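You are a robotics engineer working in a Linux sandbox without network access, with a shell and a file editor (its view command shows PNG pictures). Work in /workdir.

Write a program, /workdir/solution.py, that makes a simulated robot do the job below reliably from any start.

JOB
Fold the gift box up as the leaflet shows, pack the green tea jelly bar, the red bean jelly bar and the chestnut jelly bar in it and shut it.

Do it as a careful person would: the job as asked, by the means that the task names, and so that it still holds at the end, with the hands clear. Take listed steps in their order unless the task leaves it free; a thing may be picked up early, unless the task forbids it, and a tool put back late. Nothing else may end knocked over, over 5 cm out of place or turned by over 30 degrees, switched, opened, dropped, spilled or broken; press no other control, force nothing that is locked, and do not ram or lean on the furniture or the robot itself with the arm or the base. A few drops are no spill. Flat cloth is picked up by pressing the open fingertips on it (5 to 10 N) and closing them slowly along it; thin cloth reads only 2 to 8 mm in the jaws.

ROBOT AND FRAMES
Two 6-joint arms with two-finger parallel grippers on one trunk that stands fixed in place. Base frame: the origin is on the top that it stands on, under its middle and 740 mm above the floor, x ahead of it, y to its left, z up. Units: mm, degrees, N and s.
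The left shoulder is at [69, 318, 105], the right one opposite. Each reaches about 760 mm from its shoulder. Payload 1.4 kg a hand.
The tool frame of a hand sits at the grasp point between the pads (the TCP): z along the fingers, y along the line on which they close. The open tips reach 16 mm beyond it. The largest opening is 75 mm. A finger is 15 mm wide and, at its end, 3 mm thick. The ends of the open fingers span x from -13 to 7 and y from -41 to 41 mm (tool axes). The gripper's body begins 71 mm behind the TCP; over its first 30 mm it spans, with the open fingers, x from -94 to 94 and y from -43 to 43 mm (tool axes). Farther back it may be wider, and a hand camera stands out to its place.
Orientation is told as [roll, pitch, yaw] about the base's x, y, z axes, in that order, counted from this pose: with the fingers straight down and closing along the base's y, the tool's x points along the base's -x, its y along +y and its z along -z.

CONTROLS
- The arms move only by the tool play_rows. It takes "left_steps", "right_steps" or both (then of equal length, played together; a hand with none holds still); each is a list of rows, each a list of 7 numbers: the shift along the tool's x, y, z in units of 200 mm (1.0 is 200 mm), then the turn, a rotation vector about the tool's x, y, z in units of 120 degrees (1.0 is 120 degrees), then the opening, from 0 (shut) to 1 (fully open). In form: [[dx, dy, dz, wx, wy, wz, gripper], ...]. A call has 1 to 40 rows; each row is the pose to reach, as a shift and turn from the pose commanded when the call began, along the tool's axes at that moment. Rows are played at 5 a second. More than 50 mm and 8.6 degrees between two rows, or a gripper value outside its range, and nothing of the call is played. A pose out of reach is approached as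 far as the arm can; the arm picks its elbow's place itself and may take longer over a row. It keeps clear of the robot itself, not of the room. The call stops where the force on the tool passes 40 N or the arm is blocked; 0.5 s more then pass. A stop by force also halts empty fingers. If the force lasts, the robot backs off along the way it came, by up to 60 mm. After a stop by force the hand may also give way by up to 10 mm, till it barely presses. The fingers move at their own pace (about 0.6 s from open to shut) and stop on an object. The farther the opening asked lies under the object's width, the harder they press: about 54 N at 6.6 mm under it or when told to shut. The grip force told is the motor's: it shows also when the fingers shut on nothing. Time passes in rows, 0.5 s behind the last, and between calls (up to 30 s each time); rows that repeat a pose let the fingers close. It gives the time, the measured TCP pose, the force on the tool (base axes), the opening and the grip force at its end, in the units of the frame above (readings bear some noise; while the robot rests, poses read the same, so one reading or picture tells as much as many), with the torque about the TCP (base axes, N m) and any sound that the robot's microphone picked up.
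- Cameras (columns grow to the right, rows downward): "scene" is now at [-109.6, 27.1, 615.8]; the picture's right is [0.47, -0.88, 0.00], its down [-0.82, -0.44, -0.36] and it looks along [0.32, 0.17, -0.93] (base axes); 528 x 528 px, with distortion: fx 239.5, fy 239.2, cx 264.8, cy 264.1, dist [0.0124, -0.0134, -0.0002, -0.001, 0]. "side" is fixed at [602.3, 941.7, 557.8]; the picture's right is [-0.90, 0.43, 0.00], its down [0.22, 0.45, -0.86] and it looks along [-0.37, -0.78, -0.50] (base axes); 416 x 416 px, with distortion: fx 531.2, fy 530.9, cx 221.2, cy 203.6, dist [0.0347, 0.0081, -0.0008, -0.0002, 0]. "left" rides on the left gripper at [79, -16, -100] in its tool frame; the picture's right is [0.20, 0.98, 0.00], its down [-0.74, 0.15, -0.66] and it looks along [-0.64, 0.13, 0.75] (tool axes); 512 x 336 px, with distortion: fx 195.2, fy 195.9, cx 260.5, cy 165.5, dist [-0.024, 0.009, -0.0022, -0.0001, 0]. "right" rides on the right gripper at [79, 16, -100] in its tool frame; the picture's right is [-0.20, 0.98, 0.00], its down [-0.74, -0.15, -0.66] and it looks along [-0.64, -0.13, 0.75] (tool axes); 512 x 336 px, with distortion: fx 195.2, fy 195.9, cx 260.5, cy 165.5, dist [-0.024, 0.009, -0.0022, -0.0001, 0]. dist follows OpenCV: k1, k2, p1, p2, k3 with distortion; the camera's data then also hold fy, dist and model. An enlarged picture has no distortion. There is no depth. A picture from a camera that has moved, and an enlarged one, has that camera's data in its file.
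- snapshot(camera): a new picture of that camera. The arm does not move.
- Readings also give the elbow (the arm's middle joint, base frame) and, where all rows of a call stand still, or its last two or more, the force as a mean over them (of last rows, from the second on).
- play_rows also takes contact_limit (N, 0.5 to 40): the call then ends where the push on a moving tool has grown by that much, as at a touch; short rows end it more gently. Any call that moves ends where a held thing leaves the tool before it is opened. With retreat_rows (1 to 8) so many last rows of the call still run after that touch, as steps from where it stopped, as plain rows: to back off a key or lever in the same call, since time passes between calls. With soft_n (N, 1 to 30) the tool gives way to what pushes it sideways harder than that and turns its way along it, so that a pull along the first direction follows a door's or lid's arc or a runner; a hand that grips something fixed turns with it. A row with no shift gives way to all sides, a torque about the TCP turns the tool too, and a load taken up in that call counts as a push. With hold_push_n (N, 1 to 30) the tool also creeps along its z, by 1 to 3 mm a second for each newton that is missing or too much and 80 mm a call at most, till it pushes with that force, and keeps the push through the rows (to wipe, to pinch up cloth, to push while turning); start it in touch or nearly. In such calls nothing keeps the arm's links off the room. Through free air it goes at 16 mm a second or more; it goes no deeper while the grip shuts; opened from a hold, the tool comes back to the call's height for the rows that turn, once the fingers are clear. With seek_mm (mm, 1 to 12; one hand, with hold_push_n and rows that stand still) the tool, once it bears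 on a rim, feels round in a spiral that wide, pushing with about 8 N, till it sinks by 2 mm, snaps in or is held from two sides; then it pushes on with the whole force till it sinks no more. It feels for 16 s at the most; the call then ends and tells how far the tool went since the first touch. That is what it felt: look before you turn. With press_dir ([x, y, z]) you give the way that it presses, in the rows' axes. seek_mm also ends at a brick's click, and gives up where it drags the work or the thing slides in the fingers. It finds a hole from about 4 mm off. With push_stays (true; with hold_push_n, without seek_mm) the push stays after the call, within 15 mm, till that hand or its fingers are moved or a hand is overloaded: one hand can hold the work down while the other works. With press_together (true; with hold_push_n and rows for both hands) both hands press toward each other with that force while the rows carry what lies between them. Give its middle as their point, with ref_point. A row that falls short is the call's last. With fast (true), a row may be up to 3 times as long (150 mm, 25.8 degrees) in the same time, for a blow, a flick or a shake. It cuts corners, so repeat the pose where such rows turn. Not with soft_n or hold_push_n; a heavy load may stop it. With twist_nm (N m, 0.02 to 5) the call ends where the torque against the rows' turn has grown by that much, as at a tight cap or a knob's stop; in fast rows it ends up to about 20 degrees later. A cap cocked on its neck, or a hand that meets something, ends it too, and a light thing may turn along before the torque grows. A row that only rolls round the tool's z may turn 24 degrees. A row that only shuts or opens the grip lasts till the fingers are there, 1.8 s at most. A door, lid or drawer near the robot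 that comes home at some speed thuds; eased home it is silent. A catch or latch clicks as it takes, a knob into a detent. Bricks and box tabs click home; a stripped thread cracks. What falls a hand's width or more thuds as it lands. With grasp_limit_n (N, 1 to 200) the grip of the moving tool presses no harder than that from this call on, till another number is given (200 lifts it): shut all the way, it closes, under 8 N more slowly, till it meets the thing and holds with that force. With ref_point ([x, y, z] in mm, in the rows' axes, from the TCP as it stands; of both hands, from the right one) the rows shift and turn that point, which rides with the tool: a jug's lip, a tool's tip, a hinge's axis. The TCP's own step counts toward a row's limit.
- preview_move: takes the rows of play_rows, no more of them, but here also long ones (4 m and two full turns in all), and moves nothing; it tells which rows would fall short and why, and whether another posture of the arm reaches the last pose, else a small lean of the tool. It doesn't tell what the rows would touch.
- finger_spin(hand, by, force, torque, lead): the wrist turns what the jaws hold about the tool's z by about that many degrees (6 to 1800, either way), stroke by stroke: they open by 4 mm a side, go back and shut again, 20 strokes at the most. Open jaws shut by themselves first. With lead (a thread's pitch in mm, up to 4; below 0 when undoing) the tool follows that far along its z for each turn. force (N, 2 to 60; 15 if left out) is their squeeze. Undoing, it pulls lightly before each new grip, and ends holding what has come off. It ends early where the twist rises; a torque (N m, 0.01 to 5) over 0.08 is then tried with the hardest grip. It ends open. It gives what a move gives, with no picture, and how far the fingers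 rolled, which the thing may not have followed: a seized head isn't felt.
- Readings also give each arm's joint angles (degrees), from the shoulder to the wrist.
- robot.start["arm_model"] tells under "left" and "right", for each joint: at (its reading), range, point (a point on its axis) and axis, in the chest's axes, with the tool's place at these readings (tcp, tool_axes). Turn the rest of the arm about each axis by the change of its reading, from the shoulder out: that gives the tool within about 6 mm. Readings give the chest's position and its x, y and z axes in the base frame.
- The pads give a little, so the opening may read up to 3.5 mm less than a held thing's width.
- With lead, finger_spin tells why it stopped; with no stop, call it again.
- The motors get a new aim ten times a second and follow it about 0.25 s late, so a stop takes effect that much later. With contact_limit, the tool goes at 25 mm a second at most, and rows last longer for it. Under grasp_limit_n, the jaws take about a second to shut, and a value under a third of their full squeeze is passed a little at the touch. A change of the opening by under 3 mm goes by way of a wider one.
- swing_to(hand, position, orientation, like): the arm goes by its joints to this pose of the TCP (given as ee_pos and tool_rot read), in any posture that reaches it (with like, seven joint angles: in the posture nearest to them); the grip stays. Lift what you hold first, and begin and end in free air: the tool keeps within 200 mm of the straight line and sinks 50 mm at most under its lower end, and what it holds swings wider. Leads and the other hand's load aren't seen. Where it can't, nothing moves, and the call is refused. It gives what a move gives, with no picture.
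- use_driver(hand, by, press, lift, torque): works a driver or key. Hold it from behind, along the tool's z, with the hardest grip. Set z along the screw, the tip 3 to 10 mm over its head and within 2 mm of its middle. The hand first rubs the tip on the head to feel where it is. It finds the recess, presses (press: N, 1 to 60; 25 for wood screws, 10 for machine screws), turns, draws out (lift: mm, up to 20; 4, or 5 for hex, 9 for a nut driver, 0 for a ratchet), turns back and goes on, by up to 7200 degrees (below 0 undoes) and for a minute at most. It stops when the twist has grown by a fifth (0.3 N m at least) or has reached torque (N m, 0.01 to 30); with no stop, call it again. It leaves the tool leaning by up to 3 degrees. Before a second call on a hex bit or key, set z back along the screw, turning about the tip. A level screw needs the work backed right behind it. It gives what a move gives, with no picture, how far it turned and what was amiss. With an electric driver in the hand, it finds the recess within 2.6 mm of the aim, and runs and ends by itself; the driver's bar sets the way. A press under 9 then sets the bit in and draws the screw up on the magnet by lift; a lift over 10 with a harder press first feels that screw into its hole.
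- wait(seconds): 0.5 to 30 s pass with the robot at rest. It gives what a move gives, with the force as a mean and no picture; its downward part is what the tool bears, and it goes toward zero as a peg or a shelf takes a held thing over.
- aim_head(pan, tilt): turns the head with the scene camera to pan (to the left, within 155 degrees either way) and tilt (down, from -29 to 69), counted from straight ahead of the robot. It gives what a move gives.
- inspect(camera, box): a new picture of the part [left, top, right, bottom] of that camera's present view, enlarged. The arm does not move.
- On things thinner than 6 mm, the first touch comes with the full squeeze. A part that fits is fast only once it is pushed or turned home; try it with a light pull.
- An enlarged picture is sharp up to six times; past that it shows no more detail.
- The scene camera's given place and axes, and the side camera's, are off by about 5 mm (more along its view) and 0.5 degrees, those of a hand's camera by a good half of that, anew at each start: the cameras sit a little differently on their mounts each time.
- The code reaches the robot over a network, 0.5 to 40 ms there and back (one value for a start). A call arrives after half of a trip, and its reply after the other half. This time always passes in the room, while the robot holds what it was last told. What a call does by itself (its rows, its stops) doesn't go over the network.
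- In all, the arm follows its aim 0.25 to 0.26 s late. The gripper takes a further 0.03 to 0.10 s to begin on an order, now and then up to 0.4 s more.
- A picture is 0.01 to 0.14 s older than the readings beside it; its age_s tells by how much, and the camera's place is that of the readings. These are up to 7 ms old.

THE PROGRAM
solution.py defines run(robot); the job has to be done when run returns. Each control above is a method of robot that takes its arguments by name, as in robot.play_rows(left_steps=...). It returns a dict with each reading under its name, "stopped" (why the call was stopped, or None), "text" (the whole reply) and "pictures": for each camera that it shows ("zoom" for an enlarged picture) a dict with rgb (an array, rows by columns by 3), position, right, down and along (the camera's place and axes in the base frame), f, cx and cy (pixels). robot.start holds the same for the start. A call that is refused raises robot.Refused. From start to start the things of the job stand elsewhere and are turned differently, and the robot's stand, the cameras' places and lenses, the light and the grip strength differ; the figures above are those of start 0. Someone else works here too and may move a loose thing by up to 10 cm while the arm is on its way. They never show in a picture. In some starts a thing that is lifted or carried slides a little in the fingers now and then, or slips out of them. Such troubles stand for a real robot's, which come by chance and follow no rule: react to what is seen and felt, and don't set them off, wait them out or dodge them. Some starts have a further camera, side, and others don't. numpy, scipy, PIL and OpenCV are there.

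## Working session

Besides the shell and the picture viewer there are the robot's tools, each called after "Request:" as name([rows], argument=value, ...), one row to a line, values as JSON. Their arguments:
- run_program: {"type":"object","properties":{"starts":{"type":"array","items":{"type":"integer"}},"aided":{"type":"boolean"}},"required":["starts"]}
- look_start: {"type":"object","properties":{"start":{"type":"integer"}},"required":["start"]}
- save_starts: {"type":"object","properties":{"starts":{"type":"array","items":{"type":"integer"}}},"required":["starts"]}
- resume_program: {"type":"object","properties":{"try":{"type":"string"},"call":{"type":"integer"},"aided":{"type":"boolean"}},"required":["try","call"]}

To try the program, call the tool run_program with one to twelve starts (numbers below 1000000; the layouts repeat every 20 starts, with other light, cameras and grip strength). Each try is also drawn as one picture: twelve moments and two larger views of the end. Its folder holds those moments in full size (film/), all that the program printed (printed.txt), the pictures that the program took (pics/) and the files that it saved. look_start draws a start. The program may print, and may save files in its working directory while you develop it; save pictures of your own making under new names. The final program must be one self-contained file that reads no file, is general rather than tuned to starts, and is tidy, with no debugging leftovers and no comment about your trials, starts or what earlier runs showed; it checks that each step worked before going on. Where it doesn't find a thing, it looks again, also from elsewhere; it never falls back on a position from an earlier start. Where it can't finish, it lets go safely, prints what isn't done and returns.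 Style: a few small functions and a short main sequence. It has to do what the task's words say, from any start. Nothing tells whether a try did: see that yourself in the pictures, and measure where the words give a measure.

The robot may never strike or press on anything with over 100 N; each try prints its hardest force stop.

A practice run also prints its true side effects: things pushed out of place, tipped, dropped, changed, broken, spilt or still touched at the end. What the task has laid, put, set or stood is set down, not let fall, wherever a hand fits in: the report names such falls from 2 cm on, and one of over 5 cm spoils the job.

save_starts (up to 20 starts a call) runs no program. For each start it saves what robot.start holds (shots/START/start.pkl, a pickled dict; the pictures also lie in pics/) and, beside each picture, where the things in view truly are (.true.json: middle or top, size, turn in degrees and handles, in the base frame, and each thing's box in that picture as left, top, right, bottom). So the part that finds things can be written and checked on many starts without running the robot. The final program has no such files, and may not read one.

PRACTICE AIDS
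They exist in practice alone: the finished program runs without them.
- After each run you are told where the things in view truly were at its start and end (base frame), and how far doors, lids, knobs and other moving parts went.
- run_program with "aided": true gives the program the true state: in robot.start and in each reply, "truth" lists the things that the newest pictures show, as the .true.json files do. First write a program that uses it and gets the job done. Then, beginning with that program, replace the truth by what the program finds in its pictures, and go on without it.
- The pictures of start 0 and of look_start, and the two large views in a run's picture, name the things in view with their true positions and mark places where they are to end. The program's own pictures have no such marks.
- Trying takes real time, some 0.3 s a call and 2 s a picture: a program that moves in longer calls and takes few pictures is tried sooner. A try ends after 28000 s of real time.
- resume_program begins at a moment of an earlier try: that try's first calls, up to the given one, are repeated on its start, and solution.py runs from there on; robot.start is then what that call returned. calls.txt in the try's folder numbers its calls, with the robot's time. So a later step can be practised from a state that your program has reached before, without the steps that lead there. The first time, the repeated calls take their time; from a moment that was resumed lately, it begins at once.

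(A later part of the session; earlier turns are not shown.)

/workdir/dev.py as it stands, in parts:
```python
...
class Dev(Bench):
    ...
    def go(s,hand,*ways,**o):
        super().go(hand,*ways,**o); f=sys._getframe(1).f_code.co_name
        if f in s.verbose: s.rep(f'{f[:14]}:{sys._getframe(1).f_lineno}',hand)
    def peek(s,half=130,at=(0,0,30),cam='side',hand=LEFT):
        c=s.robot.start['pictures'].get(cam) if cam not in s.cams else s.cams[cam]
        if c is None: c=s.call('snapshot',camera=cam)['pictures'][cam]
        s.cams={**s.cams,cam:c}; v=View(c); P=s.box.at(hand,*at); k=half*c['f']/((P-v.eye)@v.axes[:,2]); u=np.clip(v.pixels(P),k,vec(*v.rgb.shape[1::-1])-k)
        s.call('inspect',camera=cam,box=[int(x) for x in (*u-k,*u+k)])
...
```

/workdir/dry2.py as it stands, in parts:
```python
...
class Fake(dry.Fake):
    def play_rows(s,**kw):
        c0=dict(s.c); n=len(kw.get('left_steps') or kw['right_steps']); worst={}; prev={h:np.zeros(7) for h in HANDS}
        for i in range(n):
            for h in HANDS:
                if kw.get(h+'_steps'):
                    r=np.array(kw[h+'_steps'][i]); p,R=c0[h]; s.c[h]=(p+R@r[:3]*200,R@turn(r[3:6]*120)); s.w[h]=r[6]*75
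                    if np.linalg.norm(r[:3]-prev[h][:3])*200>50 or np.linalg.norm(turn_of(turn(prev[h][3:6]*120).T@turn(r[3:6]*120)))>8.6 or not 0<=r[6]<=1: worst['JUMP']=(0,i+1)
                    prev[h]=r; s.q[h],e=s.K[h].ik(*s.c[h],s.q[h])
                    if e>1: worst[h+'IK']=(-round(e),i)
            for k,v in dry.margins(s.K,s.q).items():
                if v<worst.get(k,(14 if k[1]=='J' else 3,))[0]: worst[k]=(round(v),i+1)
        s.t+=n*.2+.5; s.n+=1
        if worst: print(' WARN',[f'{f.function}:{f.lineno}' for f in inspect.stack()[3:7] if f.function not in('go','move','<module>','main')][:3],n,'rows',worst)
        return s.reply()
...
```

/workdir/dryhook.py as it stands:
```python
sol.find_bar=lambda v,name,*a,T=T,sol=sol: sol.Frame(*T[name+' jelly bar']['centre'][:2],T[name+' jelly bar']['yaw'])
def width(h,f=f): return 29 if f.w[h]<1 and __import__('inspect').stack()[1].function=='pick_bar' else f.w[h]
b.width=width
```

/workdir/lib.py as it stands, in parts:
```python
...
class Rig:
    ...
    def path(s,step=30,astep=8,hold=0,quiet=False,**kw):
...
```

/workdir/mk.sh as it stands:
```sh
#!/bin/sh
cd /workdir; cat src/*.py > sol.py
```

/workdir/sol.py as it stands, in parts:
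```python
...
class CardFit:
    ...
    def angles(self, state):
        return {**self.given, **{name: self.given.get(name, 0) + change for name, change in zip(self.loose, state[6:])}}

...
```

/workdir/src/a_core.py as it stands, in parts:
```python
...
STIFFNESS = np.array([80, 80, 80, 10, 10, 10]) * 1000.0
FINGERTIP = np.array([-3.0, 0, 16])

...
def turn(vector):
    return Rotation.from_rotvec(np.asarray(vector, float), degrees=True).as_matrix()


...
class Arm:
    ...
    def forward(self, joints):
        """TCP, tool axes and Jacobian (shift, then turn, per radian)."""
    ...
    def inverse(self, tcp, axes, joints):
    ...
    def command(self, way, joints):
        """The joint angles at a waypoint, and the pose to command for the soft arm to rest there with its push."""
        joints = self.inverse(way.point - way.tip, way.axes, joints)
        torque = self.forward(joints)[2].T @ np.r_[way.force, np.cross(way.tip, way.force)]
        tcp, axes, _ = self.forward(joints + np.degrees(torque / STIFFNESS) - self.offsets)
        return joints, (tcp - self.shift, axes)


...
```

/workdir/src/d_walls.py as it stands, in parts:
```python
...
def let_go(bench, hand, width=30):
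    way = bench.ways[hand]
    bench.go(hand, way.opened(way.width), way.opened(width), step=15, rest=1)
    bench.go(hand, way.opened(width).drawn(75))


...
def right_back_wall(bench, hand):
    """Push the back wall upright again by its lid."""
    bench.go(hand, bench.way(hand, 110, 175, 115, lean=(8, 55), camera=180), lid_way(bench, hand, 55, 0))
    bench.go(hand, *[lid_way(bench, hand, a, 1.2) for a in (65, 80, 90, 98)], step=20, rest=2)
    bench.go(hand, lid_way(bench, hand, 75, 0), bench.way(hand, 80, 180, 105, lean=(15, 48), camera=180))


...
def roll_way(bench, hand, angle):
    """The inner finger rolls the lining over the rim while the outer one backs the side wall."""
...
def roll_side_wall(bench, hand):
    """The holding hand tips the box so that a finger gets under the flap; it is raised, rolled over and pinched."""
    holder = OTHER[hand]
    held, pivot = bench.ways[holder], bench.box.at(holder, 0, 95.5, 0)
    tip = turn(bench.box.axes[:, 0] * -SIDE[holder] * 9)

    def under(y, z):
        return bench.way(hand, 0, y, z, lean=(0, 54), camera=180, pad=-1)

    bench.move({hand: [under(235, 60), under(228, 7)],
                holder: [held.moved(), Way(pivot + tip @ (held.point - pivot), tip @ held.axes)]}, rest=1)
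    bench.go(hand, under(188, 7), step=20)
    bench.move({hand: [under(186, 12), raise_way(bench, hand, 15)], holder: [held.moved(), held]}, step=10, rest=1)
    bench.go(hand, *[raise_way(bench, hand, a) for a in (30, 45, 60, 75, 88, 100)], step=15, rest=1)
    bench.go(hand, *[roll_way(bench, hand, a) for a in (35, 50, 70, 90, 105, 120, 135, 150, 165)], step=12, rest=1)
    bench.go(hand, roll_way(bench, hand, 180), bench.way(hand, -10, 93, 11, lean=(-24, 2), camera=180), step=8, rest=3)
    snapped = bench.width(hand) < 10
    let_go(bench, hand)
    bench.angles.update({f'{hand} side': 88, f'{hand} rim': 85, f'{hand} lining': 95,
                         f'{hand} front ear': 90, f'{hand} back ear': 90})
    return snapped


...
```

```bash
cd /workdir; sed -i "s/(14 if k\[1\]=='J'/(24 if k[1:3]=='J4' else 14 if k[1]=='J'/" dry2.py; python3 dry2.py 7 9 | grep J4 | sort | uniq | cut -c1-120
```

```text
 WARN ['aside:510', 'calibrate:581', 'prepare:988'] 8 rows {'rJ4': (24, 8)}
 WARN ['aside:510', 'fold_back_wall:725'] 8 rows {'rJ4': (19, 3)}
 WARN ['aside:510', 'fold_back_wall:725'] 8 rows {'rJ4': (19, 4)}
 WARN ['aside:510', 'shut_lid:978', 'shut:1046'] 11 rows {'rJ4': (22, 7)}
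 WARN ['calibrate:579', 'prepare:988'] 10 rows {'rJ4': (24, 1)}
 WARN ['calibrate:579', 'prepare:988'] 12 rows {'rJ4': (20, 1)}
 WARN ['calibrate:579', 'prepare:988'] 12 rows {'rJ4': (24, 12)}
 WARN ['calibrate:579', 'prepare:988'] 16 rows {'rJ4': (24, 16)}
 WARN ['calibrate:579', 'prepare:988'] 5 rows {'rJ4': (24, 5)}
 WARN ['calibrate:579', 'prepare:988'] 9 rows {'lJ4': (23, 1), 'rJ4': (24, 9)}
 WARN ['calibrate:579', 'prepare:988'] 9 rows {'lJ4': (24, 1), 'rJ4': (24, 9)}
 WARN ['calibrate:579', 'prepare:988'] 9 rows {'rJ4': (15, 7)}
 WARN ['calibrate:579', 'prepare:988'] 9 rows {'rJ4': (16, 9)}
 WARN ['calibrate:579', 'prepare:988'] 9 rows {'rJ4': (24, 9)}
 WARN ['find:23', 'prepare:986'] 2 rows {'lJ4': (17, 1), 'rJ4': (17, 1)}
 WARN ['find:23', 'prepare:986'] 9 rows {'rJ4': (14, 1), 'lJ4': (24, 9)}
 WARN ['fold_back_wall:716'] 12 rows {'rJ4': (23, 4)}
 WARN ['fold_back_wall:716'] 12 rows {'rJ4': (23, 5)}
 WARN ['fold_back_wall:717'] 26 rows {'rJ4': (20, 20)}
 WARN ['fold_back_wall:721'] 13 rows {'rJ4': (22, 12)}
 WARN ['fold_back_wall:721'] 13 rows {'rJ4': (22, 6)}
 WARN ['fold_wing:912', 'wings:1031'] 9 rows {'rJ4': (18, 4)}
 WARN ['fold_wing:912', 'wings:1031'] 9 rows {'rJ4': (19, 4)}
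 WARN ['fold_wing:912', 'wings:1035'] 9 rows {'lJ4': (18, 4)}
 WARN ['fold_wing:912', 'wings:1035'] 9 rows {'lJ4': (19, 4)}
 WARN ['let_go:605', 'turn_round:699'] 2 rows {'lJ4': (16, 2)}
 WARN ['let_go:605', 'turn_round:699'] 2 rows {'lJ4': (17, 2)}
 WARN ['lift_off:598', 'fold_back_wall:724'] 7 rows {'rJ4': (22, 1)}
 WARN ['lift_off:599', 'fold_back_wall:724'] 2 rows {'rJ4': (22, 1)}
 WARN ['pinch_front:611', 'turn_round:697'] 15 rows {'lJ4': (20, 13)}
 WARN ['press_on:592', 'fold_back_wall:714'] 14 rows {'lJ4': (22, 1)}
 WARN ['press_on:592', 'fold_back_wall:714'] 14 rows {'lJ4': (23, 1)}
 WARN ['right_back_wall:766', 'first_side:1001'] 10 rows {'rJ4': (11, 6)}
 WARN ['right_back_wall:766', 'first_side:1001'] 10 rows {'rJ4': (12, 6)}
 WARN ['right_back_wall:767', 'first_side:1001'] 10 rows {'rJ4': (9, 7)}
 WARN ['right_back_wall:768', 'first_side:1001'] 6 rows {'rJ4': (5, 6)}
 WARN ['roll_side_wall:798', 'first_side:1002'] 6 rows {'rJ4': (21, 1)}
```

```bash
cd /workdir; python3 - <<'E'
p='src/a_core.py'; s=open(p).read()
s=s.replace('''        joints = self.inverse(way.point - way.tip, way.axes, joints)
        torque = self.forward(joints)[2].T @ np.r_[way.force, np.cross(way.tip, way.force)]
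''','''        for _ in range(6):
            joints = self.inverse(way.point - way.tip, way.axes, joints)
            jacobian, excess = self.forward(joints)[2], joints[3] - min(self.offsets[3], 0) - WRIST_STOP
            if excess < 0.3:
                break
            way = replace(way, axes=turn(-0.7 * excess * jacobian[3:, 3]) @ way.axes)
        torque = jacobian.T @ np.r_[way.force, np.cross(way.tip, way.force)]
''').replace('''with its push."""
        for _''','''with its push.

        Where the wrist would meet its stop, the tool leans less.
        """
        for _''').replace("FINGERTIP = ","WRIST_STOP = 81\nFINGERTIP = ")
open(p,'w').write(s)
p='src/d_walls.py'; s=open(p).read()
s=s.replace("bench.way(hand, 110, 175, 115, lean=(8, 55), camera=180)","bench.way(hand, 110, 175, 110, lean=(4, 58), camera=180)").replace("bench.way(hand, 80, 180, 105, lean=(15, 48), camera=180)","bench.way(hand, 80, 180, 100, lean=(5, 52), camera=180)")
s=s.replace('''    bench.go(hand, *[roll_way(bench, hand, a) for a in (35, 50, 70, 90, 105, 120, 135, 150, 165)], step=12, rest=1)
''','''    bench.go(hand, *[roll_way(bench, hand, a) for a in (35, 50, 70, 90, 105, 120, 135, 150, 165)], step=12, rest=1)
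    bench.peek(80,(0,90,30),hand=hand)
''').replace('''    let_go(bench, hand)
    bench.angles.update({f'{hand} side''','''    bench.peek(80,(0,90,30),hand=hand)
    let_go(bench, hand)
    bench.peek(80,(0,90,30),hand=hand)
    bench.angles.update({f'{hand} side''')
open(p,'w').write(s)
p='dev.py'; s=open(p).read()
s=s.replace("l[:110]","l[:230]").replace("c=s.robot.start['pictures'].get(cam) if cam not in s.cams else s.cams[cam]","c=s.cams.get(cam)")
open(p,'w').write(s)
E
./mk.sh; cat > solution.py <<'E'
import sys; sys.path.insert(0,'/workdir')
import dev
def run(robot): dev.run(robot,stop=6,cheat=True,verbose=('roll_side_wall','let_go','lock_side_wall'))
E
```

```text
(no output)
```

Request:
resume_program(try="062_start10", call=116, aided=true)

```text
start 10: the program ran to its end; ended at 302 s after 25 calls; force stops 0; side effects: none; picture: runs/063_start10/film.png
truly, at the start (base frame, mm): gift box middle [208.0, 73.0, 1.0], turned 68.0 degrees; green tea jelly bar middle [220.0, 541.0, 13.0], turned -174.0 degrees; gift box inside top [205.0, 75.0, 2.0], turned 68.0 degrees; red bean jelly bar middle [224.0, 469.0, 13.0], turned 179.0 degrees; chestnut jelly bar middle [228.0, 397.0, 13.0], turned -175.0 degrees; sweets tray middle [224.0, 469.0, 6.0], turned -177.0 degrees; gift box left front ear middle [239.0, -66.0, 1.0], turned to -0.0 degrees (shut 90.0, open 0.0); gift box left inner wall middle [142.0, -92.0, 1.0], turned to 0.0 degrees (shut 90.0, open 0.0); gift box left wall top middle [152.0, -66.0, 1.0], turned to 0.0 degrees (shut 90.0, open 0.0); gift box left outer wall middle [163.0, -40.0, 1.0], turned to -0.0 degrees (shut 90.0, open 0.0); gift box front wall middle [284.0, 42.0, 1.0], turned to 0.0 degrees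 (shut 90.0, open 0.0); gift box right inner wall middle [275.0, 238.0, 1.0], turned to 0.0 degrees (shut 90.0, open 0.0); gift box right lid wing middle [95.0, 234.0, 1.0], turned to 0.0 degrees (shut 90.0, open 0.0); gift box right back ear middle [178.0, 213.0, 1.0], turned to 0.0 degrees (shut 90.0, open 0.0); gift box right wall top middle [265.0, 212.0, 1.0], turned to 0.0 degrees (shut 90.0, open 0.0); gift box left back ear middle [90.0, -6.0, 1.0], turned to 0.0 degrees (shut 90.0, open 0.0)
truly, at the end (base frame, mm): gift box middle [268.0, 3.0, 1.0], turned -89.0 degrees; green tea jelly bar middle [220.0, 541.0, 13.0], turned -174.0 degrees; gift box inside top [272.0, 3.0, 2.0], turned -89.0 degrees; red bean jelly bar middle [224.0, 469.0, 13.0], turned 179.0 degrees; chestnut jelly bar middle [228.0, 397.0, 13.0], turned -175.0 degrees; gift box left inner wall middle [266.0, 182.0, 3.0], turned to 0.4 degrees (shut 90.0, open 0.0); gift box left lid wing middle [325.0, 111.0, 110.0], turned to 0.1 degrees (shut 90.0, open 0.0); gift box right wall top middle [269.0, -127.0, 42.0], turned to 52.7 degrees (shut 90.0, open 0.0); gift box right lid wing middle [327.0, -103.0, 110.0], turned to 0.1 degrees (shut 90.0, open 0.0); gift box left wall top middle [266.0, 154.0, 2.0], turned to 0.4 degrees (shut 90.0, open 0.0); gift box right inner wall middle [269.0, -103.0, 54.0], turned to 55.9 degrees (shut 90.0, open 0.0); gift box right outer wall middle [269.0, -110.0, 20.0], turned to 47.5 degrees (shut 90.0, open 0.0); gift box left outer wall middle [267.0, 125.0, 1.0], turned to 0.8 degrees (shut 90.0, open 0.0); gift box left back ear middle [299.0, 97.0, 26.0], turned to 90.4 degrees (shut 90.0, open 0.0); gift box left front ear middle [233.0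, 97.0, 27.0], turned to 88.4 degrees (shut 90.0, open 0.0); gift box right front ear middle [235.0, -91.0, 27.0], turned to 89.1 degrees (shut 90.0, open 0.0)
truly, parts that move: gift box left front ear turns from 90 (shut) to 0 (open) degrees: -0 at the start, -11.9 to 148.8 on the way, 88.4 at the end; gift box left inner wall turns from 90 (shut) to 0 (open) degrees: 0 at the start, 0 to 1 on the way, 0.4 at the end; gift box left wall top turns from 90 (shut) to 0 (open) degrees: 0 at the start, -0.8 to 0.4 on the way, 0.4 at the end; gift box left outer wall turns from 90 (shut) to 0 (open) degrees: -0 at the start, -0.6 to 7.3 on the way, 0.8 at the end; gift box front wall turns from 90 (shut) to 0 (open) degrees: 0 at the start, 0 to 143.4 on the way, 85.8 at the end; gift box right inner wall turns from 90 (shut) to 0 (open) degrees: 0 at the start, 0 to 106.3 on the way, 55.9 at the end; gift box right lid wing turns from 90 (shut) to 0 (open) degrees: 0 at the start, 0 to 0.2 on the way, 0.1 at the end; gift box right back ear turns from 90 (shut) to 0 (open) degrees: 0 at the start, -24.2 to 145 on the way, 86.3 at the end
from /workdir/runs/062_start10/st_261.9.pkl 1
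== 5 first_side (call 116, 262 s)
 #121 roll_side_wall:809 r[  7. 191.   6.] F[-1. -1.  1.] box(266,3,0|8) front=90 Lside=7
 #123 roll_side_wall:811 r[-7. 80. 91.] F[ 0.  1. -1.] box(266,3,1|1) front=90 Rlin=12 Rrim=14 Rside=90
 #124 roll_side_wall:812 r[-8. 80. 17.] F[-0.  1.  4.] w16 box(266,3,1|0) front=90 Rlin=64 Rrim=99 Rside=89
 #127 roll_side_wall:814 r[-6. 93. 17.] F[-1.  0.  4.] w6 box(266,3,1|0) front=90 Rlin=106 Rrim=74 Rside=90
 #129 let_go:613 r[-6. 92. 15.] F[0. 0. 0.] w30 box(266,3,1|0) front=90 Rlin=85 Rrim=76 Rside=88
 #130 let_go:614 r[-41. 100.  76.] F[ 1. -0. -1.] w30 box(266,3,1|0) front=90 Rlin=56 Rrim=53 Rside=50
snapped True
 #134 lookFAILED (268,2,1) err(2,-1,0) front=90/90 back=76/88 lid=1/2 Rside=88
 #135 lock_side_wall:829 r[-10.  91.  63.] F[-1.  1. -1.] box(266,3,1|0) front=90 Rlin=56 Rrim=53 Rside=50
 #136 lock_side_wall:830 r[-15.  92.  48.] F[ 1. -1. 14.] box(266,3,1|0) front=90 Rlin=64 Rrim=56 Rside=48
 #137 lock_side_wall:831 r[-10.  92.  82.] F[-0. -1.  0.] box(266,3,1|0) front=90 Rlin=56 Rrim=53 Rside=48
 #138 let_go:613 l[-56.  60.  21.] F[-1.  0.  0.] w30 box(266,2,1|0) front=86 Rlin=56 Rrim=53 Rside=48
 #139 let_go:614 l[-54.  93.  88.] F[-0. -1. -1.] w30 box(266,2,1|0) Rlin=56 Rrim=53 Rside=48
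 #141 look (266,3,1) err(-0,1,-0) front=86 back=88 lid=2 Rside=90/48
== end (call 141, 302 s) clicks 0
```

```bash
cd /workdir; ls; wc -l src/*.py dev.py; cat solution.py; cat src/a_core.py
```

```text
__pycache__
boxm.py
cal0.pkl
chk.py
dev.py
dry.py
dry2.py
dryhook.py
dv.py
fit.py
fit0.pkl
fit60.pkl
grip.py
kin.py
lib.py
mk.sh
mv.py
pics
runs
shots
sol.py
solution.py
src
start0
steps.py
t1.py
t10.py
t11.py
t12.py
t13.py
t14.py
t15.py
t16.py
t17.py
t2.py
t20.py
t21.py
t22.py
t23.py
t24.py
t3.py
t4.py
t5.py
t6.py
t7.py
t8.py
t9.py
tmp
viz.py
  272 src/a_core.py
  205 src/b_card.py
  117 src/c_job.py
  237 src/d_walls.py
   66 src/e_bars.py
   95 src/f_lid.py
   69 src/g_run.py
   85 dev.py
 1146 total
import sys; sys.path.insert(0,'/workdir')
import dev
def run(robot): dev.run(robot,stop=6,cheat=True,verbose=('roll_side_wall','let_go','lock_side_wall'))
"""Fold the gift box, pack the three jelly bars and shut the lid.

Lengths are in mm, angles in degrees, forces in N. Poses at the box are given in its own
frame: X toward the lid, Y toward the hand that works, z up from the table.
"""
import re
from dataclasses import dataclass, field, replace

import cv2
import numpy as np
from scipy.ndimage import gaussian_filter1d
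from scipy.spatial.transform import Rotation

LEFT, RIGHT = HANDS = 'left', 'right'
SIDE = {LEFT: 1, RIGHT: -1}
OTHER = {LEFT: RIGHT, RIGHT: LEFT}
JOINTS = [0, 1, 3, 4, 5, 6]
STIFFNESS = np.array([80, 80, 80, 10, 10, 10]) * 1000.0
WRIST_STOP = 81
FINGERTIP = np.array([-3.0, 0, 16])


class Trouble(Exception):
    """A step did not work."""


# ---------------------------------------------------------------- geometry

def vec(*values):
    return np.array(values, float)


def cos_sin(angle):
    return np.cos(np.radians(angle)), np.sin(np.radians(angle))


def turn(vector):
    return Rotation.from_rotvec(np.asarray(vector, float), degrees=True).as_matrix()


def turn_of(matrix):
    return Rotation.from_matrix(matrix).as_rotvec(degrees=True)


def unit(vectors):
    return vectors / (np.linalg.norm(vectors, axis=-1, keepdims=True) + 1e-9)


def wrap(angle):
    return (angle + 180) % 360 - 180


def ramp(at, knots):
    """A function that interpolates its arguments, one for each knot, at the given place."""
    return lambda *values: np.interp(at, knots, values)


@dataclass
class Way:
    """A waypoint: where a fingertip is, how the tool lies, the opening and the push.

    pad 0 means the point between the tips, +1 and -1 the tip of one finger.
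    """
    point: np.ndarray
    axes: np.ndarray
    width: float = 0
    force: np.ndarray = field(default_factory=lambda: np.zeros(3))
    pad: float = 0

    @property
    def tip(self):
        return self.axes @ (FINGERTIP + vec(0, self.pad * self.width / 2, 0))

    def toward(self, other, share):
        def mix(a, b):
            return a + (b - a) * share
        axes = self.axes @ turn(turn_of(self.axes.T @ other.axes) * share)
        return Way(mix(self.point, other.point), axes, mix(self.width, other.width),
                   mix(self.force, other.force), mix(self.pad, other.pad))

    def moved(self, shift=(0, 0, 0)):
        """The same without its push, shifted."""
        return replace(self, point=self.point + shift, force=np.zeros(3))

    def drawn(self, distance):
        return self.moved(-distance * self.axes[:, 2])

    def opened(self, width):
        """The same with the fingers opened about their middle."""
        middle = self.point - self.tip + self.axes @ FINGERTIP
        return Way(middle, self.axes, width)


class Frame:
    """A place on the table, in which waypoints are given mirrored for the two hands."""

    def __init__(self, x, y, yaw):
        self.x, self.y, self.yaw = x, y, yaw
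        self.origin, self.axes = vec(x, y, 0), turn([0, 0, yaw])

    def along(self, hand, x, y, z):
        return self.axes @ vec(x, SIDE[hand] * y, z)

    def at(self, hand, x, y, z):
        return self.origin + self.along(hand, x, y, z)

    def way(self, hand, place, lean=(0, 0), camera=90, width=0, force=(0, 0, 0), pad=0, pitch=0):
        """lean tips the wrist toward X and Y; camera is the bearing of the tool's camera side."""
        side = SIDE[hand]
        axes = (turn([0, -pitch, 0]) @ turn([-side * lean[1], lean[0], 0])
                @ turn([0, 0, side * camera]) @ np.diag([1.0, -1, -1]))
        return Way(self.at(hand, *place), self.axes @ axes, width, self.along(hand, *force), side * pad)


# ---------------------------------------------------------------- arms

class Arm:
    """Kinematics of one arm, with the errors of its readings (joints and place) and of its camera mount."""

    def __init__(self, start, hand):
        model, chest = start['arm_model'][hand], np.array(start['chest position'])
        self.zero = np.array(model['at'])[JOINTS]
        self.limits = np.array(model['range'])[JOINTS]
        self.joint_axes = unit(np.array(model['axis'])[JOINTS])
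        self.joint_points = np.array(model['point'])[JOINTS] + chest
        self.tcp = np.array(model['tcp']) + chest
        self.tool = Rotation.from_matrix(np.array(model['tool_axes']).T).as_matrix()
        self.offsets, self.shift, self.mount = np.zeros(6), np.zeros(3), np.zeros(6)

    def forward(self, joints):
        """TCP, tool axes and Jacobian (shift, then turn, per radian)."""
        axes, shift, lines = np.eye(3), np.zeros(3), []
        steps = turn(self.joint_axes * (joints - self.zero)[:, None])
        for axis, point, step in zip(self.joint_axes, self.joint_points, steps):
            lines.append((axes @ axis, axes @ point + shift))
            axes, shift = axes @ step, shift + axes @ (point - step @ point)
        tcp = axes @ self.tcp + shift
        directions, points = np.array(lines).transpose(1, 0, 2)
        return tcp, axes @ self.tool, np.vstack([np.cross(directions, tcp - points).T, directions.T])

    def inverse(self, tcp, axes, joints):
        for _ in range(60):
            now, now_axes, jacobian = self.forward(joints)
            error = np.r_[tcp - now, 200 * np.radians(turn_of(axes @ now_axes.T))]
            if np.linalg.norm(error) < 0.05:
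                break
            jacobian[3:] *= 200
            step = np.degrees(np.linalg.solve(jacobian.T @ jacobian + 25 * np.eye(6), jacobian.T @ error))
            joints = joints + step * min(1, 20 / np.abs(step).max())
        return joints

    def posture(self, way):
        """The joint angles at a waypoint, wherever the arm is now."""
        x, y, _ = way.point - self.joint_points[0]
        return wrap(self.inverse(way.point - way.tip, way.axes, vec(-np.degrees(np.arctan2(y, x)), 10, 110, 55, 90, 0)))

    def room(self, way):
        """How far the arm at a waypoint is from its joints' limits and its camera from its own foot."""
        joints, camera = self.posture(way), way.point + way.axes @ vec(88, 0, -128)
        slack = np.r_[joints - self.limits[:, 0], self.limits[:, 1] - joints, 163 - joints[2]]
        return min(2 * slack.min(), np.linalg.norm((camera - self.joint_points[0])[:2]) - 100)

    def true_joints(self, tcp, axes, joints):
        """The joint angles at which the arm truly is when it gives these readings."""
        return self.inverse(tcp + self.shift, axes, joints) + self.offsets

    def command(self, way, joints):
        """The joint angles at a waypoint, and the pose to command for the soft arm to rest there with its push.

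        Where the wrist would meet its stop, the tool leans less.
        """
        for _ in range(6):
            joints = self.inverse(way.point - way.tip, way.axes, joints)
            jacobian, excess = self.forward(joints)[2], joints[3] - min(self.offsets[3], 0) - WRIST_STOP
            if excess < 0.3:
                break
            way = replace(way, axes=turn(-0.7 * excess * jacobian[3:, 3]) @ way.axes)
        torque = jacobian.T @ np.r_[way.force, np.cross(way.tip, way.force)]
        tcp, axes, _ = self.forward(joints + np.degrees(torque / STIFFNESS) - self.offsets)
        return joints, (tcp - self.shift, axes)


class Rig:
    """Both arms, moved through waypoints."""

    def __init__(self, robot):
        self.robot, self.reading, self.clicks, self.carrying = robot, dict(robot.start), 0, False
        self.arms = {hand: Arm(robot.start, hand) for hand in HANDS}
        self.ways = {hand: Way(None, None, self.width(hand)) for hand in HANDS}
        self.commands = {}
        self.settle()

    def call(self, control, **arguments):
        reply = getattr(self.robot, control)(**arguments)
        self.reading.update(reply)
        self.clicks += sum(line.count('click') for line in reply['text'].splitlines() if 'heard' in line)
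        return reply

    def width(self, hand):
        return self.reading[hand + '_gripper_width']

    def read_pose(self, hand):
        """TCP, tool axes and joint angles as they are read."""
        axes = Rotation.from_euler('xyz', self.reading[hand + '_tool_rot'], degrees=True).as_matrix()
        return (np.array(self.reading[hand + '_ee_pos']), axes @ np.diag([-1.0, 1, -1]),
                np.array(self.reading[hand + '_joint angles'])[JOINTS])

    def joints(self, hand):
        return self.arms[hand].true_joints(*self.read_pose(hand))

    def where(self, hand):
        """The waypoint at which the hand truly is."""
        tcp, axes, _ = self.arms[hand].forward(self.joints(hand))
        return Way(tcp + axes @ FINGERTIP, axes, self.ways[hand].width)

    def settle(self):
        """Take the measured poses as the commanded ones, as the robot does after a stop."""
        for hand in HANDS:
            self.commands[hand], self.ways[hand] = self.read_pose(hand)[:2], self.where(hand)

    def spread(self, paths, step):
        """Cut the paths into rows of (waypoint, commanded pose), in time with each other."""
        rows = {hand: [] for hand in paths}
        joints = {hand: self.joints(hand) for hand in paths}
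        for index in range(max(map(len, paths.values()))):
            legs, count = {}, 1
            for hand, path in paths.items():
                arm, goal = self.arms[hand], path[min(index, len(path) - 1)]
                start, (tcp, axes) = rows[hand][-1] if index else (self.ways[hand], self.commands[hand])
                end, end_axes = arm.command(goal, joints[hand])[1]
                length = np.linalg.norm(goal.point - start.point) + 2 * np.linalg.norm(goal.force - start.force)
                count = max(count, length / step, abs(goal.width - start.width) / step,
                            np.linalg.norm(end - tcp) / 42, np.linalg.norm(turn_of(axes.T @ end_axes)) / 7.3)
                legs[hand] = start, goal
            for hand, (start, goal) in legs.items():
                for share in np.linspace(0, 1, int(np.ceil(count)) + 1)[1:]:
                    way = start.toward(goal, share)
                    joints[hand], pose = self.arms[hand].command(way, joints[hand])
                    rows[hand].append((way, pose))
        return rows

    def play(self, rows, **options):
        """Play as many of the rows as one call takes; returns how many that were and the reply."""
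        steps = {}
        for hand in rows:
            tcp, axes = self.commands[hand]
            steps[hand] = np.array([[*axes.T @ (point - tcp) / 200, *turn_of(axes.T @ tool) / 120, way.width / 75]
                                    for way, (point, tool) in rows[hand][:40]])
        far = np.any([np.linalg.norm(step[:, 3:6], axis=1) > 0.9 for step in steps.values()], axis=0)
        count = far.argmax() if far.any() else len(far)
        reply = self.call('play_rows', **{hand + '_steps': steps[hand][:count].tolist() for hand in rows}, **options)
        for hand in rows:
            self.ways[hand], self.commands[hand] = rows[hand][count - 1]
        return count, reply

    def move(self, paths, step=40, rest=0, **options):
        """Move through the waypoints of one or both hands, by so many mm a row, then rest."""
        rows = {hand: some + some[-1:] * rest for hand, some in self.spread(paths, step).items()}
        while any(rows.values()):
            count, reply = self.play(rows, **options)
            if reply['stopped'] or 'out of reach' in reply['text']:
                goals = {hand: [way for way, _ in some] for hand, some in rows.items()}
                kept = {hand: [way] for hand, way in self.ways.items() if hand not in rows}
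                self.settle()
                if 'left the tool' not in (reply['stopped'] or '') or self.carrying:
                    raise Trouble(reply['stopped'] or 'a pose was out of reach')
                row = int(re.search(r'row (\d+)', reply['stopped']).group(1))
                return self.move({**kept, **{hand: ways[row - 1:] for hand, ways in goals.items()}}, step, **options)
            rows = {hand: some[count:] for hand, some in rows.items()}

    def go(self, hand, *ways, **options):
        self.move({hand: ways}, **options)
```

```bash
cd /workdir; cat src/d_walls.py
```

```text
# ---------------------------------------------------------------- holding and moving the box

def press_on(bench, hand, way, push):
    """Set the closed fingers down at a waypoint on the card and press."""
    bench.go(hand, way.drawn(85), way.drawn(10))
    bench.go(hand, way, replace(way, force=vec(0, 0, -push)), step=8, rest=1)


def lift_off(bench, hand):
    way = bench.ways[hand]
    bench.go(hand, way.moved(), way.moved((0, 0, 8)), step=8)
    bench.go(hand, way.drawn(85))


def let_go(bench, hand, width=30):
    way = bench.ways[hand]
    bench.go(hand, way.opened(way.width), way.opened(width), step=15, rest=1)
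    bench.go(hand, way.opened(width).drawn(75))


def pinch_front(bench, hand, place, **pose):
    """Take the front wall between the fingers, from above."""
    way = bench.way(hand, -57, *place, width=40, **pose)
    bench.go(hand, way.drawn(70), way)
    bench.go(hand, way.opened(0), rest=2)
    return way.opened(0)


def slide(bench, hand, goal):
    """Take the box, which the hand has hold of, along the table to the goal."""
    start, way = bench.box, bench.ways[hand].moved()
    angle, ways = wrap(goal.yaw - start.yaw), [way]
    for share in np.linspace(0, 1, int(abs(angle) / 7) + 2)[1:]:
        change, middle = turn([0, 0, angle * share]), start.origin + (goal.origin - start.origin) * share
        ways.append(Way(middle + change @ (way.point - start.origin), change @ way.axes))
    bench.go(hand, *ways, step=25, rest=1)
    bench.box = goal


def hold(bench, hand, goal=None):
    """Pinch the front wall, bring the box to the goal, and keep it pressed on the table."""
    pinch_front(bench, hand, (60, 22), lean=(0, 27))
    if goal:
        slide(bench, hand, goal)
    bench.go(hand, replace(bench.ways[hand], force=vec(0, 0, -14)), step=10, rest=1)


def work_place(bench, gap, y=0):
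    """The box with its lid toward the table's edge and its middle so far from it."""
    return Frame(bench.edge - gap, y, 0)


# ---------------------------------------------------------------- front wall and back wall

def front_way(bench, hand, angle, push=1):
    """The finger's straight side bears on the front wall's edge, later its tip on the wall's face."""
    (c, s), at = cos_sin(angle), ramp(angle, (0, 20, 45, 72, 110, 150))
    lean = at(18, 18, 18, 18, 16, 12)
    lean_c, lean_s = cos_sin(lean)
    x, z = (51.5 * c - 14 * lean_s, 51.5 * s - 14 * lean_c) if angle < 72 else np.multiply(at(0, 0, 0, 38, 41, 43), (c, s))
    along, across = push * at(7, 5, 1, 0, 0, 0), push * at(3.5, 4, 4, 4, 4, 4.5)
    ahead = Frame(bench.box.x, bench.box.y, bench.box.yaw + 180)
    return ahead.way(hand, (56 + x + s + 7 * lean_c, 30, 1 + z - c - 7 * lean_s), (lean, 25), 180,
                     force=(-along * c - across * s, 0, across * c - along * s))


def drag_to_edge(bench, hand):
    """With a finger on the box's floor, drag the card till its front wall hangs over the table's edge."""
    for _ in range(5):
        lifted = front_way(bench, OTHER[hand], 0).point
        pull = vec(bench.edge + 30 - lifted[0], np.clip(bench.box.y, -50, 50) - bench.box.y, 0)
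        ahead = Frame(bench.box.x, bench.box.y, bench.box.yaw + 180)
        way = ahead.way(hand, (-8, 42, 2), lean=(-12, 25), camera=70)
        if abs(pull[0]) < 7:
            return way
        press_on(bench, hand, way, 8)
        pulling = replace(way, force=vec(0, 0, -8) + 3.5 * unit(pull))
        bench.go(hand, pulling, replace(pulling, point=way.point + 1.12 * pull), step=12)
        bench.go(hand, replace(bench.ways[hand], force=vec(0, 0, -6)))
        lift_off(bench, hand)
        bench.box = Frame(bench.box.x + pull[0], bench.box.y + pull[1], bench.box.yaw)
        bench.look()
    raise Trouble('the card does not follow the finger')


def fold_front_wall(bench):
    holder = LEFT if wrap(bench.box.yaw - 180) < 0 else RIGHT
    hand = OTHER[holder]
    press_on(bench, holder, drag_to_edge(bench, holder), 24)
    near = front_way(bench, hand, 0, push=0)
    out = near.moved(bench.box.along(hand, -14, 0, 0))
    bench.go(hand, replace(out.moved((0, 0, 45)), axes=front_way(bench, hand, 150).axes), out)
    bench.go(hand, near, *[front_way(bench, hand, a) for a in (0, 8, 16, 25, 35, 45, 58, 72)], step=8)
    bench.go(hand, *[front_way(bench, hand, a) for a in (85, 100, 115, 130, 140, 149)], step=10, rest=1)
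    bench.call('wait', seconds=14)
    bench.go(hand, *[front_way(bench, hand, a, push=0) for a in (140, 120, 100, 80)],
             front_way(bench, hand, 80, push=0).moved(bench.box.along(hand, -12, 0, 10)), step=15)
    lift_off(bench, holder)
    bench.aside(*HANDS)
    bench.angles['front'] = 88
    bench.look(front=20)


def turn_round(bench):
    """Turn the card by its front wall, in two grips, till the lid hangs over the table's edge."""
    goal = work_place(bench, 100)
    for camera, yaw in ((-90, -68), (90, 0)):
        if camera > 0:
            bench.go(LEFT, *[bench.way(LEFT, -57, -35, 92, camera=c, width=30) for c in (-150, -210)])
        pinch_front(bench, LEFT, (-35, 22), camera=camera)
        slide(bench, LEFT, Frame(goal.x, goal.y, yaw))
        let_go(bench, LEFT)
        bench.look(front=8)


def lid_way(bench, hand, angle, push):
    """The finger lies behind the lid, and comes down onto the back wall as the fold deepens."""
    (c, s), at = cos_sin(angle), ramp(angle, (-9, 0, 30, 60, 90, 115, 135, 150))
    reach = at(168, 168, 168, 150, 105, 65, 43, 43)
    return bench.way(hand, 56 + reach * c + 2 * s, at(68, 68, 66, 62, 58, 50, 40, 40), reach * s - 2 * c,
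                     lean=(at(0, 0, 5, 15, 28, 24, 15, 10), at(60, 60, 62, 60, 45, 30, 22, 20)), camera=180,
                     force=(-push * s, 0, push * c))


def fold_back_wall(bench, hand=RIGHT):
    holder = OTHER[hand]
    press_on(bench, holder, bench.way(holder, 0, 170, 1, lean=(-3, 27), camera=197), 24)
    under = lid_way(bench, hand, -9, 0)
    bench.go(hand, under.moved(bench.box.along(hand, 0, 110, 110)), under.moved(bench.box.along(hand, 0, 60, 0)))
    bench.go(hand, under, *[lid_way(bench, hand, a, push) for a, push in (
        (0, 1), (15, 1.2), (30, 1.2), (45, 1.2), (60, 1.2), (75, 1.4), (90, 1.6), (103, 2), (115, 2.6), (125, 3.2), (135, 4))], step=22)
    bench.go(hand, lid_way(bench, hand, 143, 5), lid_way(bench, hand, 149, 6), step=8, rest=1)
    bench.call('wait', seconds=14)
    bench.go(hand, *[lid_way(bench, hand, a, 0) for a in (135, 115, 100, 90)],
             lid_way(bench, hand, 75, 0).moved(bench.box.along(hand, 15, 0, 0)),
             bench.way(hand, 50, 185, 90, lean=(15, 40), camera=180), step=30)
    lift_off(bench, holder)
    bench.aside(*HANDS)
    bench.angles['back'] = 86
    bench.look(front=8, back=15, lid=8)


# ---------------------------------------------------------------- ears and side walls

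def ear_way(bench, hand, end, angle, push=1.3):
    """The fingertip low on the far end of an ear; end is 1 for the back ear and -1 for the front one."""
    (c, s), at = cos_sin(angle), ramp(angle, (-25, 40, 95))
    lean, camera = ((-6, at(48, 52, 57)), 182) if end > 0 else ((at(-11, -11, -13), at(35, 45, 54)), at(200, 185, 180))
    return bench.way(hand, end * (58 - 42 * s + 5 * c), 93 + 42 * c + 5 * s, 14, lean=lean, camera=camera,
                     force=(-end * push * c, -push * s, 0))


def fold_ears(bench, hand):
    """Sweep each ear of this side round, then push both on into the box with the open fingers."""
    def both(y, width, z=16, push=0):
        at = ramp(y, (60, 130))
        return bench.way(hand, 0, y, z, lean=(at(-2, -10), at(22, 35)), width=width, force=(0, -push, 0))

    def off(way, *shift):
        return way.moved(bench.box.along(hand, *shift))

    front, back = ear_way(bench, hand, -1, -28, 0), ear_way(bench, hand, 1, -28, 0)
    bench.go(hand, off(front, -32, 0, 80), off(front, -32, 0, 0), front)
    bench.go(hand, *[ear_way(bench, hand, -1, a) for a in (-10, 10, 30, 50, 70, 85, 95)], step=20)
    bench.go(hand, off(bench.ways[hand], 8, 65, 15), off(back, 0, 45, 10), back)
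    bench.go(hand, *[ear_way(bench, hand, 1, a) for a in (-10, 10, 30, 50, 70, 85, 98)], step=20)
    bench.go(hand, off(bench.ways[hand], 0, 70, 25), both(150, 72, z=70))
    bench.go(hand, both(142, 72), both(120, 70), both(108, 48, push=1.5), both(90, 42, push=2), step=15)
    bench.go(hand, both(74, 48, push=1.5), both(64, 60, push=1), step=10, rest=1)
    bench.call('wait', seconds=10)
    bench.go(hand, both(64, 44), both(70, 30, z=68), step=25)
    bench.aside(hand)
    bench.angles.update({f'{hand} front ear': 86, f'{hand} back ear': 86})
    bench.look(front=5, back=8, lid=5, **{f'{hand} front ear': 15, f'{hand} back ear': 15})


def right_back_wall(bench, hand):
    """Push the back wall upright again by its lid."""
    bench.go(hand, bench.way(hand, 110, 175, 110, lean=(4, 58), camera=180), lid_way(bench, hand, 55, 0))
    bench.go(hand, *[lid_way(bench, hand, a, 1.2) for a in (65, 80, 90, 98)], step=20, rest=2)
    bench.go(hand, lid_way(bench, hand, 75, 0), bench.way(hand, 80, 180, 100, lean=(5, 52), camera=180))


def raise_way(bench, hand, angle):
    """The inner finger under the side flap."""
    (c, s), at = cos_sin(angle), ramp(angle, (1, 15, 30, 50, 75, 100))
    reach = at(96, 92, 89, 88, 88, 88)
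    return bench.way(hand, at(0, 0, 0, 0, -5, -10), 96 + reach * c, 1 + reach * s,
                     lean=(at(0, 0, 0, -5, -20, -24), at(54, 54, 50, 42, 36, 34)), camera=180,
                     force=(0, -1.3 * max(s, 0.4), 1.3 * c), pad=-1)


def roll_way(bench, hand, angle):
    """The inner finger rolls the lining over the rim while the outer one backs the side wall."""
    (c, s), at = cos_sin(angle), ramp(angle, (20, 45, 90, 120, 150, 180))
    reach = at(35, 36, 38, 40, 41, 41)
    return bench.way(hand, -10, 93 - reach * s + at(5, 4, 1, -1, -2, -3), 52 + reach * c + at(1, 2, 3, 1, 0, 0),
                     lean=(-24, at(35, 32, 22, 12, 5, 2)), camera=180, width=at(30, 52, 54, 44, 28, 7),
                     force=(0, at(-2.8, -2.2, 0, 0, 0, 0), at(-1, -2.2, -3, -1.5, 0, 0)), pad=-1)


def roll_side_wall(bench, hand):
    """The holding hand tips the box so that a finger gets under the flap; it is raised, rolled over and pinched."""
    holder = OTHER[hand]
    held, pivot = bench.ways[holder], bench.box.at(holder, 0, 95.5, 0)
    tip = turn(bench.box.axes[:, 0] * -SIDE[holder] * 9)

    def under(y, z):
        return bench.way(hand, 0, y, z, lean=(0, 54), camera=180, pad=-1)

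    bench.move({hand: [under(235, 60), under(228, 7)],
                holder: [held.moved(), Way(pivot + tip @ (held.point - pivot), tip @ held.axes)]}, rest=1)
    bench.go(hand, under(188, 7), step=20)
    bench.move({hand: [under(186, 12), raise_way(bench, hand, 15)], holder: [held.moved(), held]}, step=10, rest=1)
    bench.go(hand, *[raise_way(bench, hand, a) for a in (30, 45, 60, 75, 88, 100)], step=15, rest=1)
    bench.go(hand, *[roll_way(bench, hand, a) for a in (35, 50, 70, 90, 105, 120, 135, 150, 165)], step=12, rest=1)
    bench.peek(80,(0,90,30),hand=hand)
    bench.go(hand, roll_way(bench, hand, 180), bench.way(hand, -10, 93, 11, lean=(-24, 2), camera=180), step=8, rest=3)
    snapped = bench.width(hand) < 10
    bench.peek(80,(0,90,30),hand=hand)
    let_go(bench, hand)
    bench.peek(80,(0,90,30),hand=hand)
    bench.angles.update({f'{hand} side': 88, f'{hand} rim': 85, f'{hand} lining': 95,
                         f'{hand} front ear': 90, f'{hand} back ear': 90})
    return snapped


def lock_side_wall(bench, hand):
    """Press on the rim till the lining's tabs click into the floor."""
    def rim(z, push=0):
        return bench.way(hand, -10, 92, z, lean=(-5, 8), force=(0, 0, -push))

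    bench.go(hand, rim(85), rim(60))
    bench.go(hand, rim(52, 2), rim(50, 16), step=8, rest=2)
    bench.go(hand, rim(56), rim(85), step=15)
```

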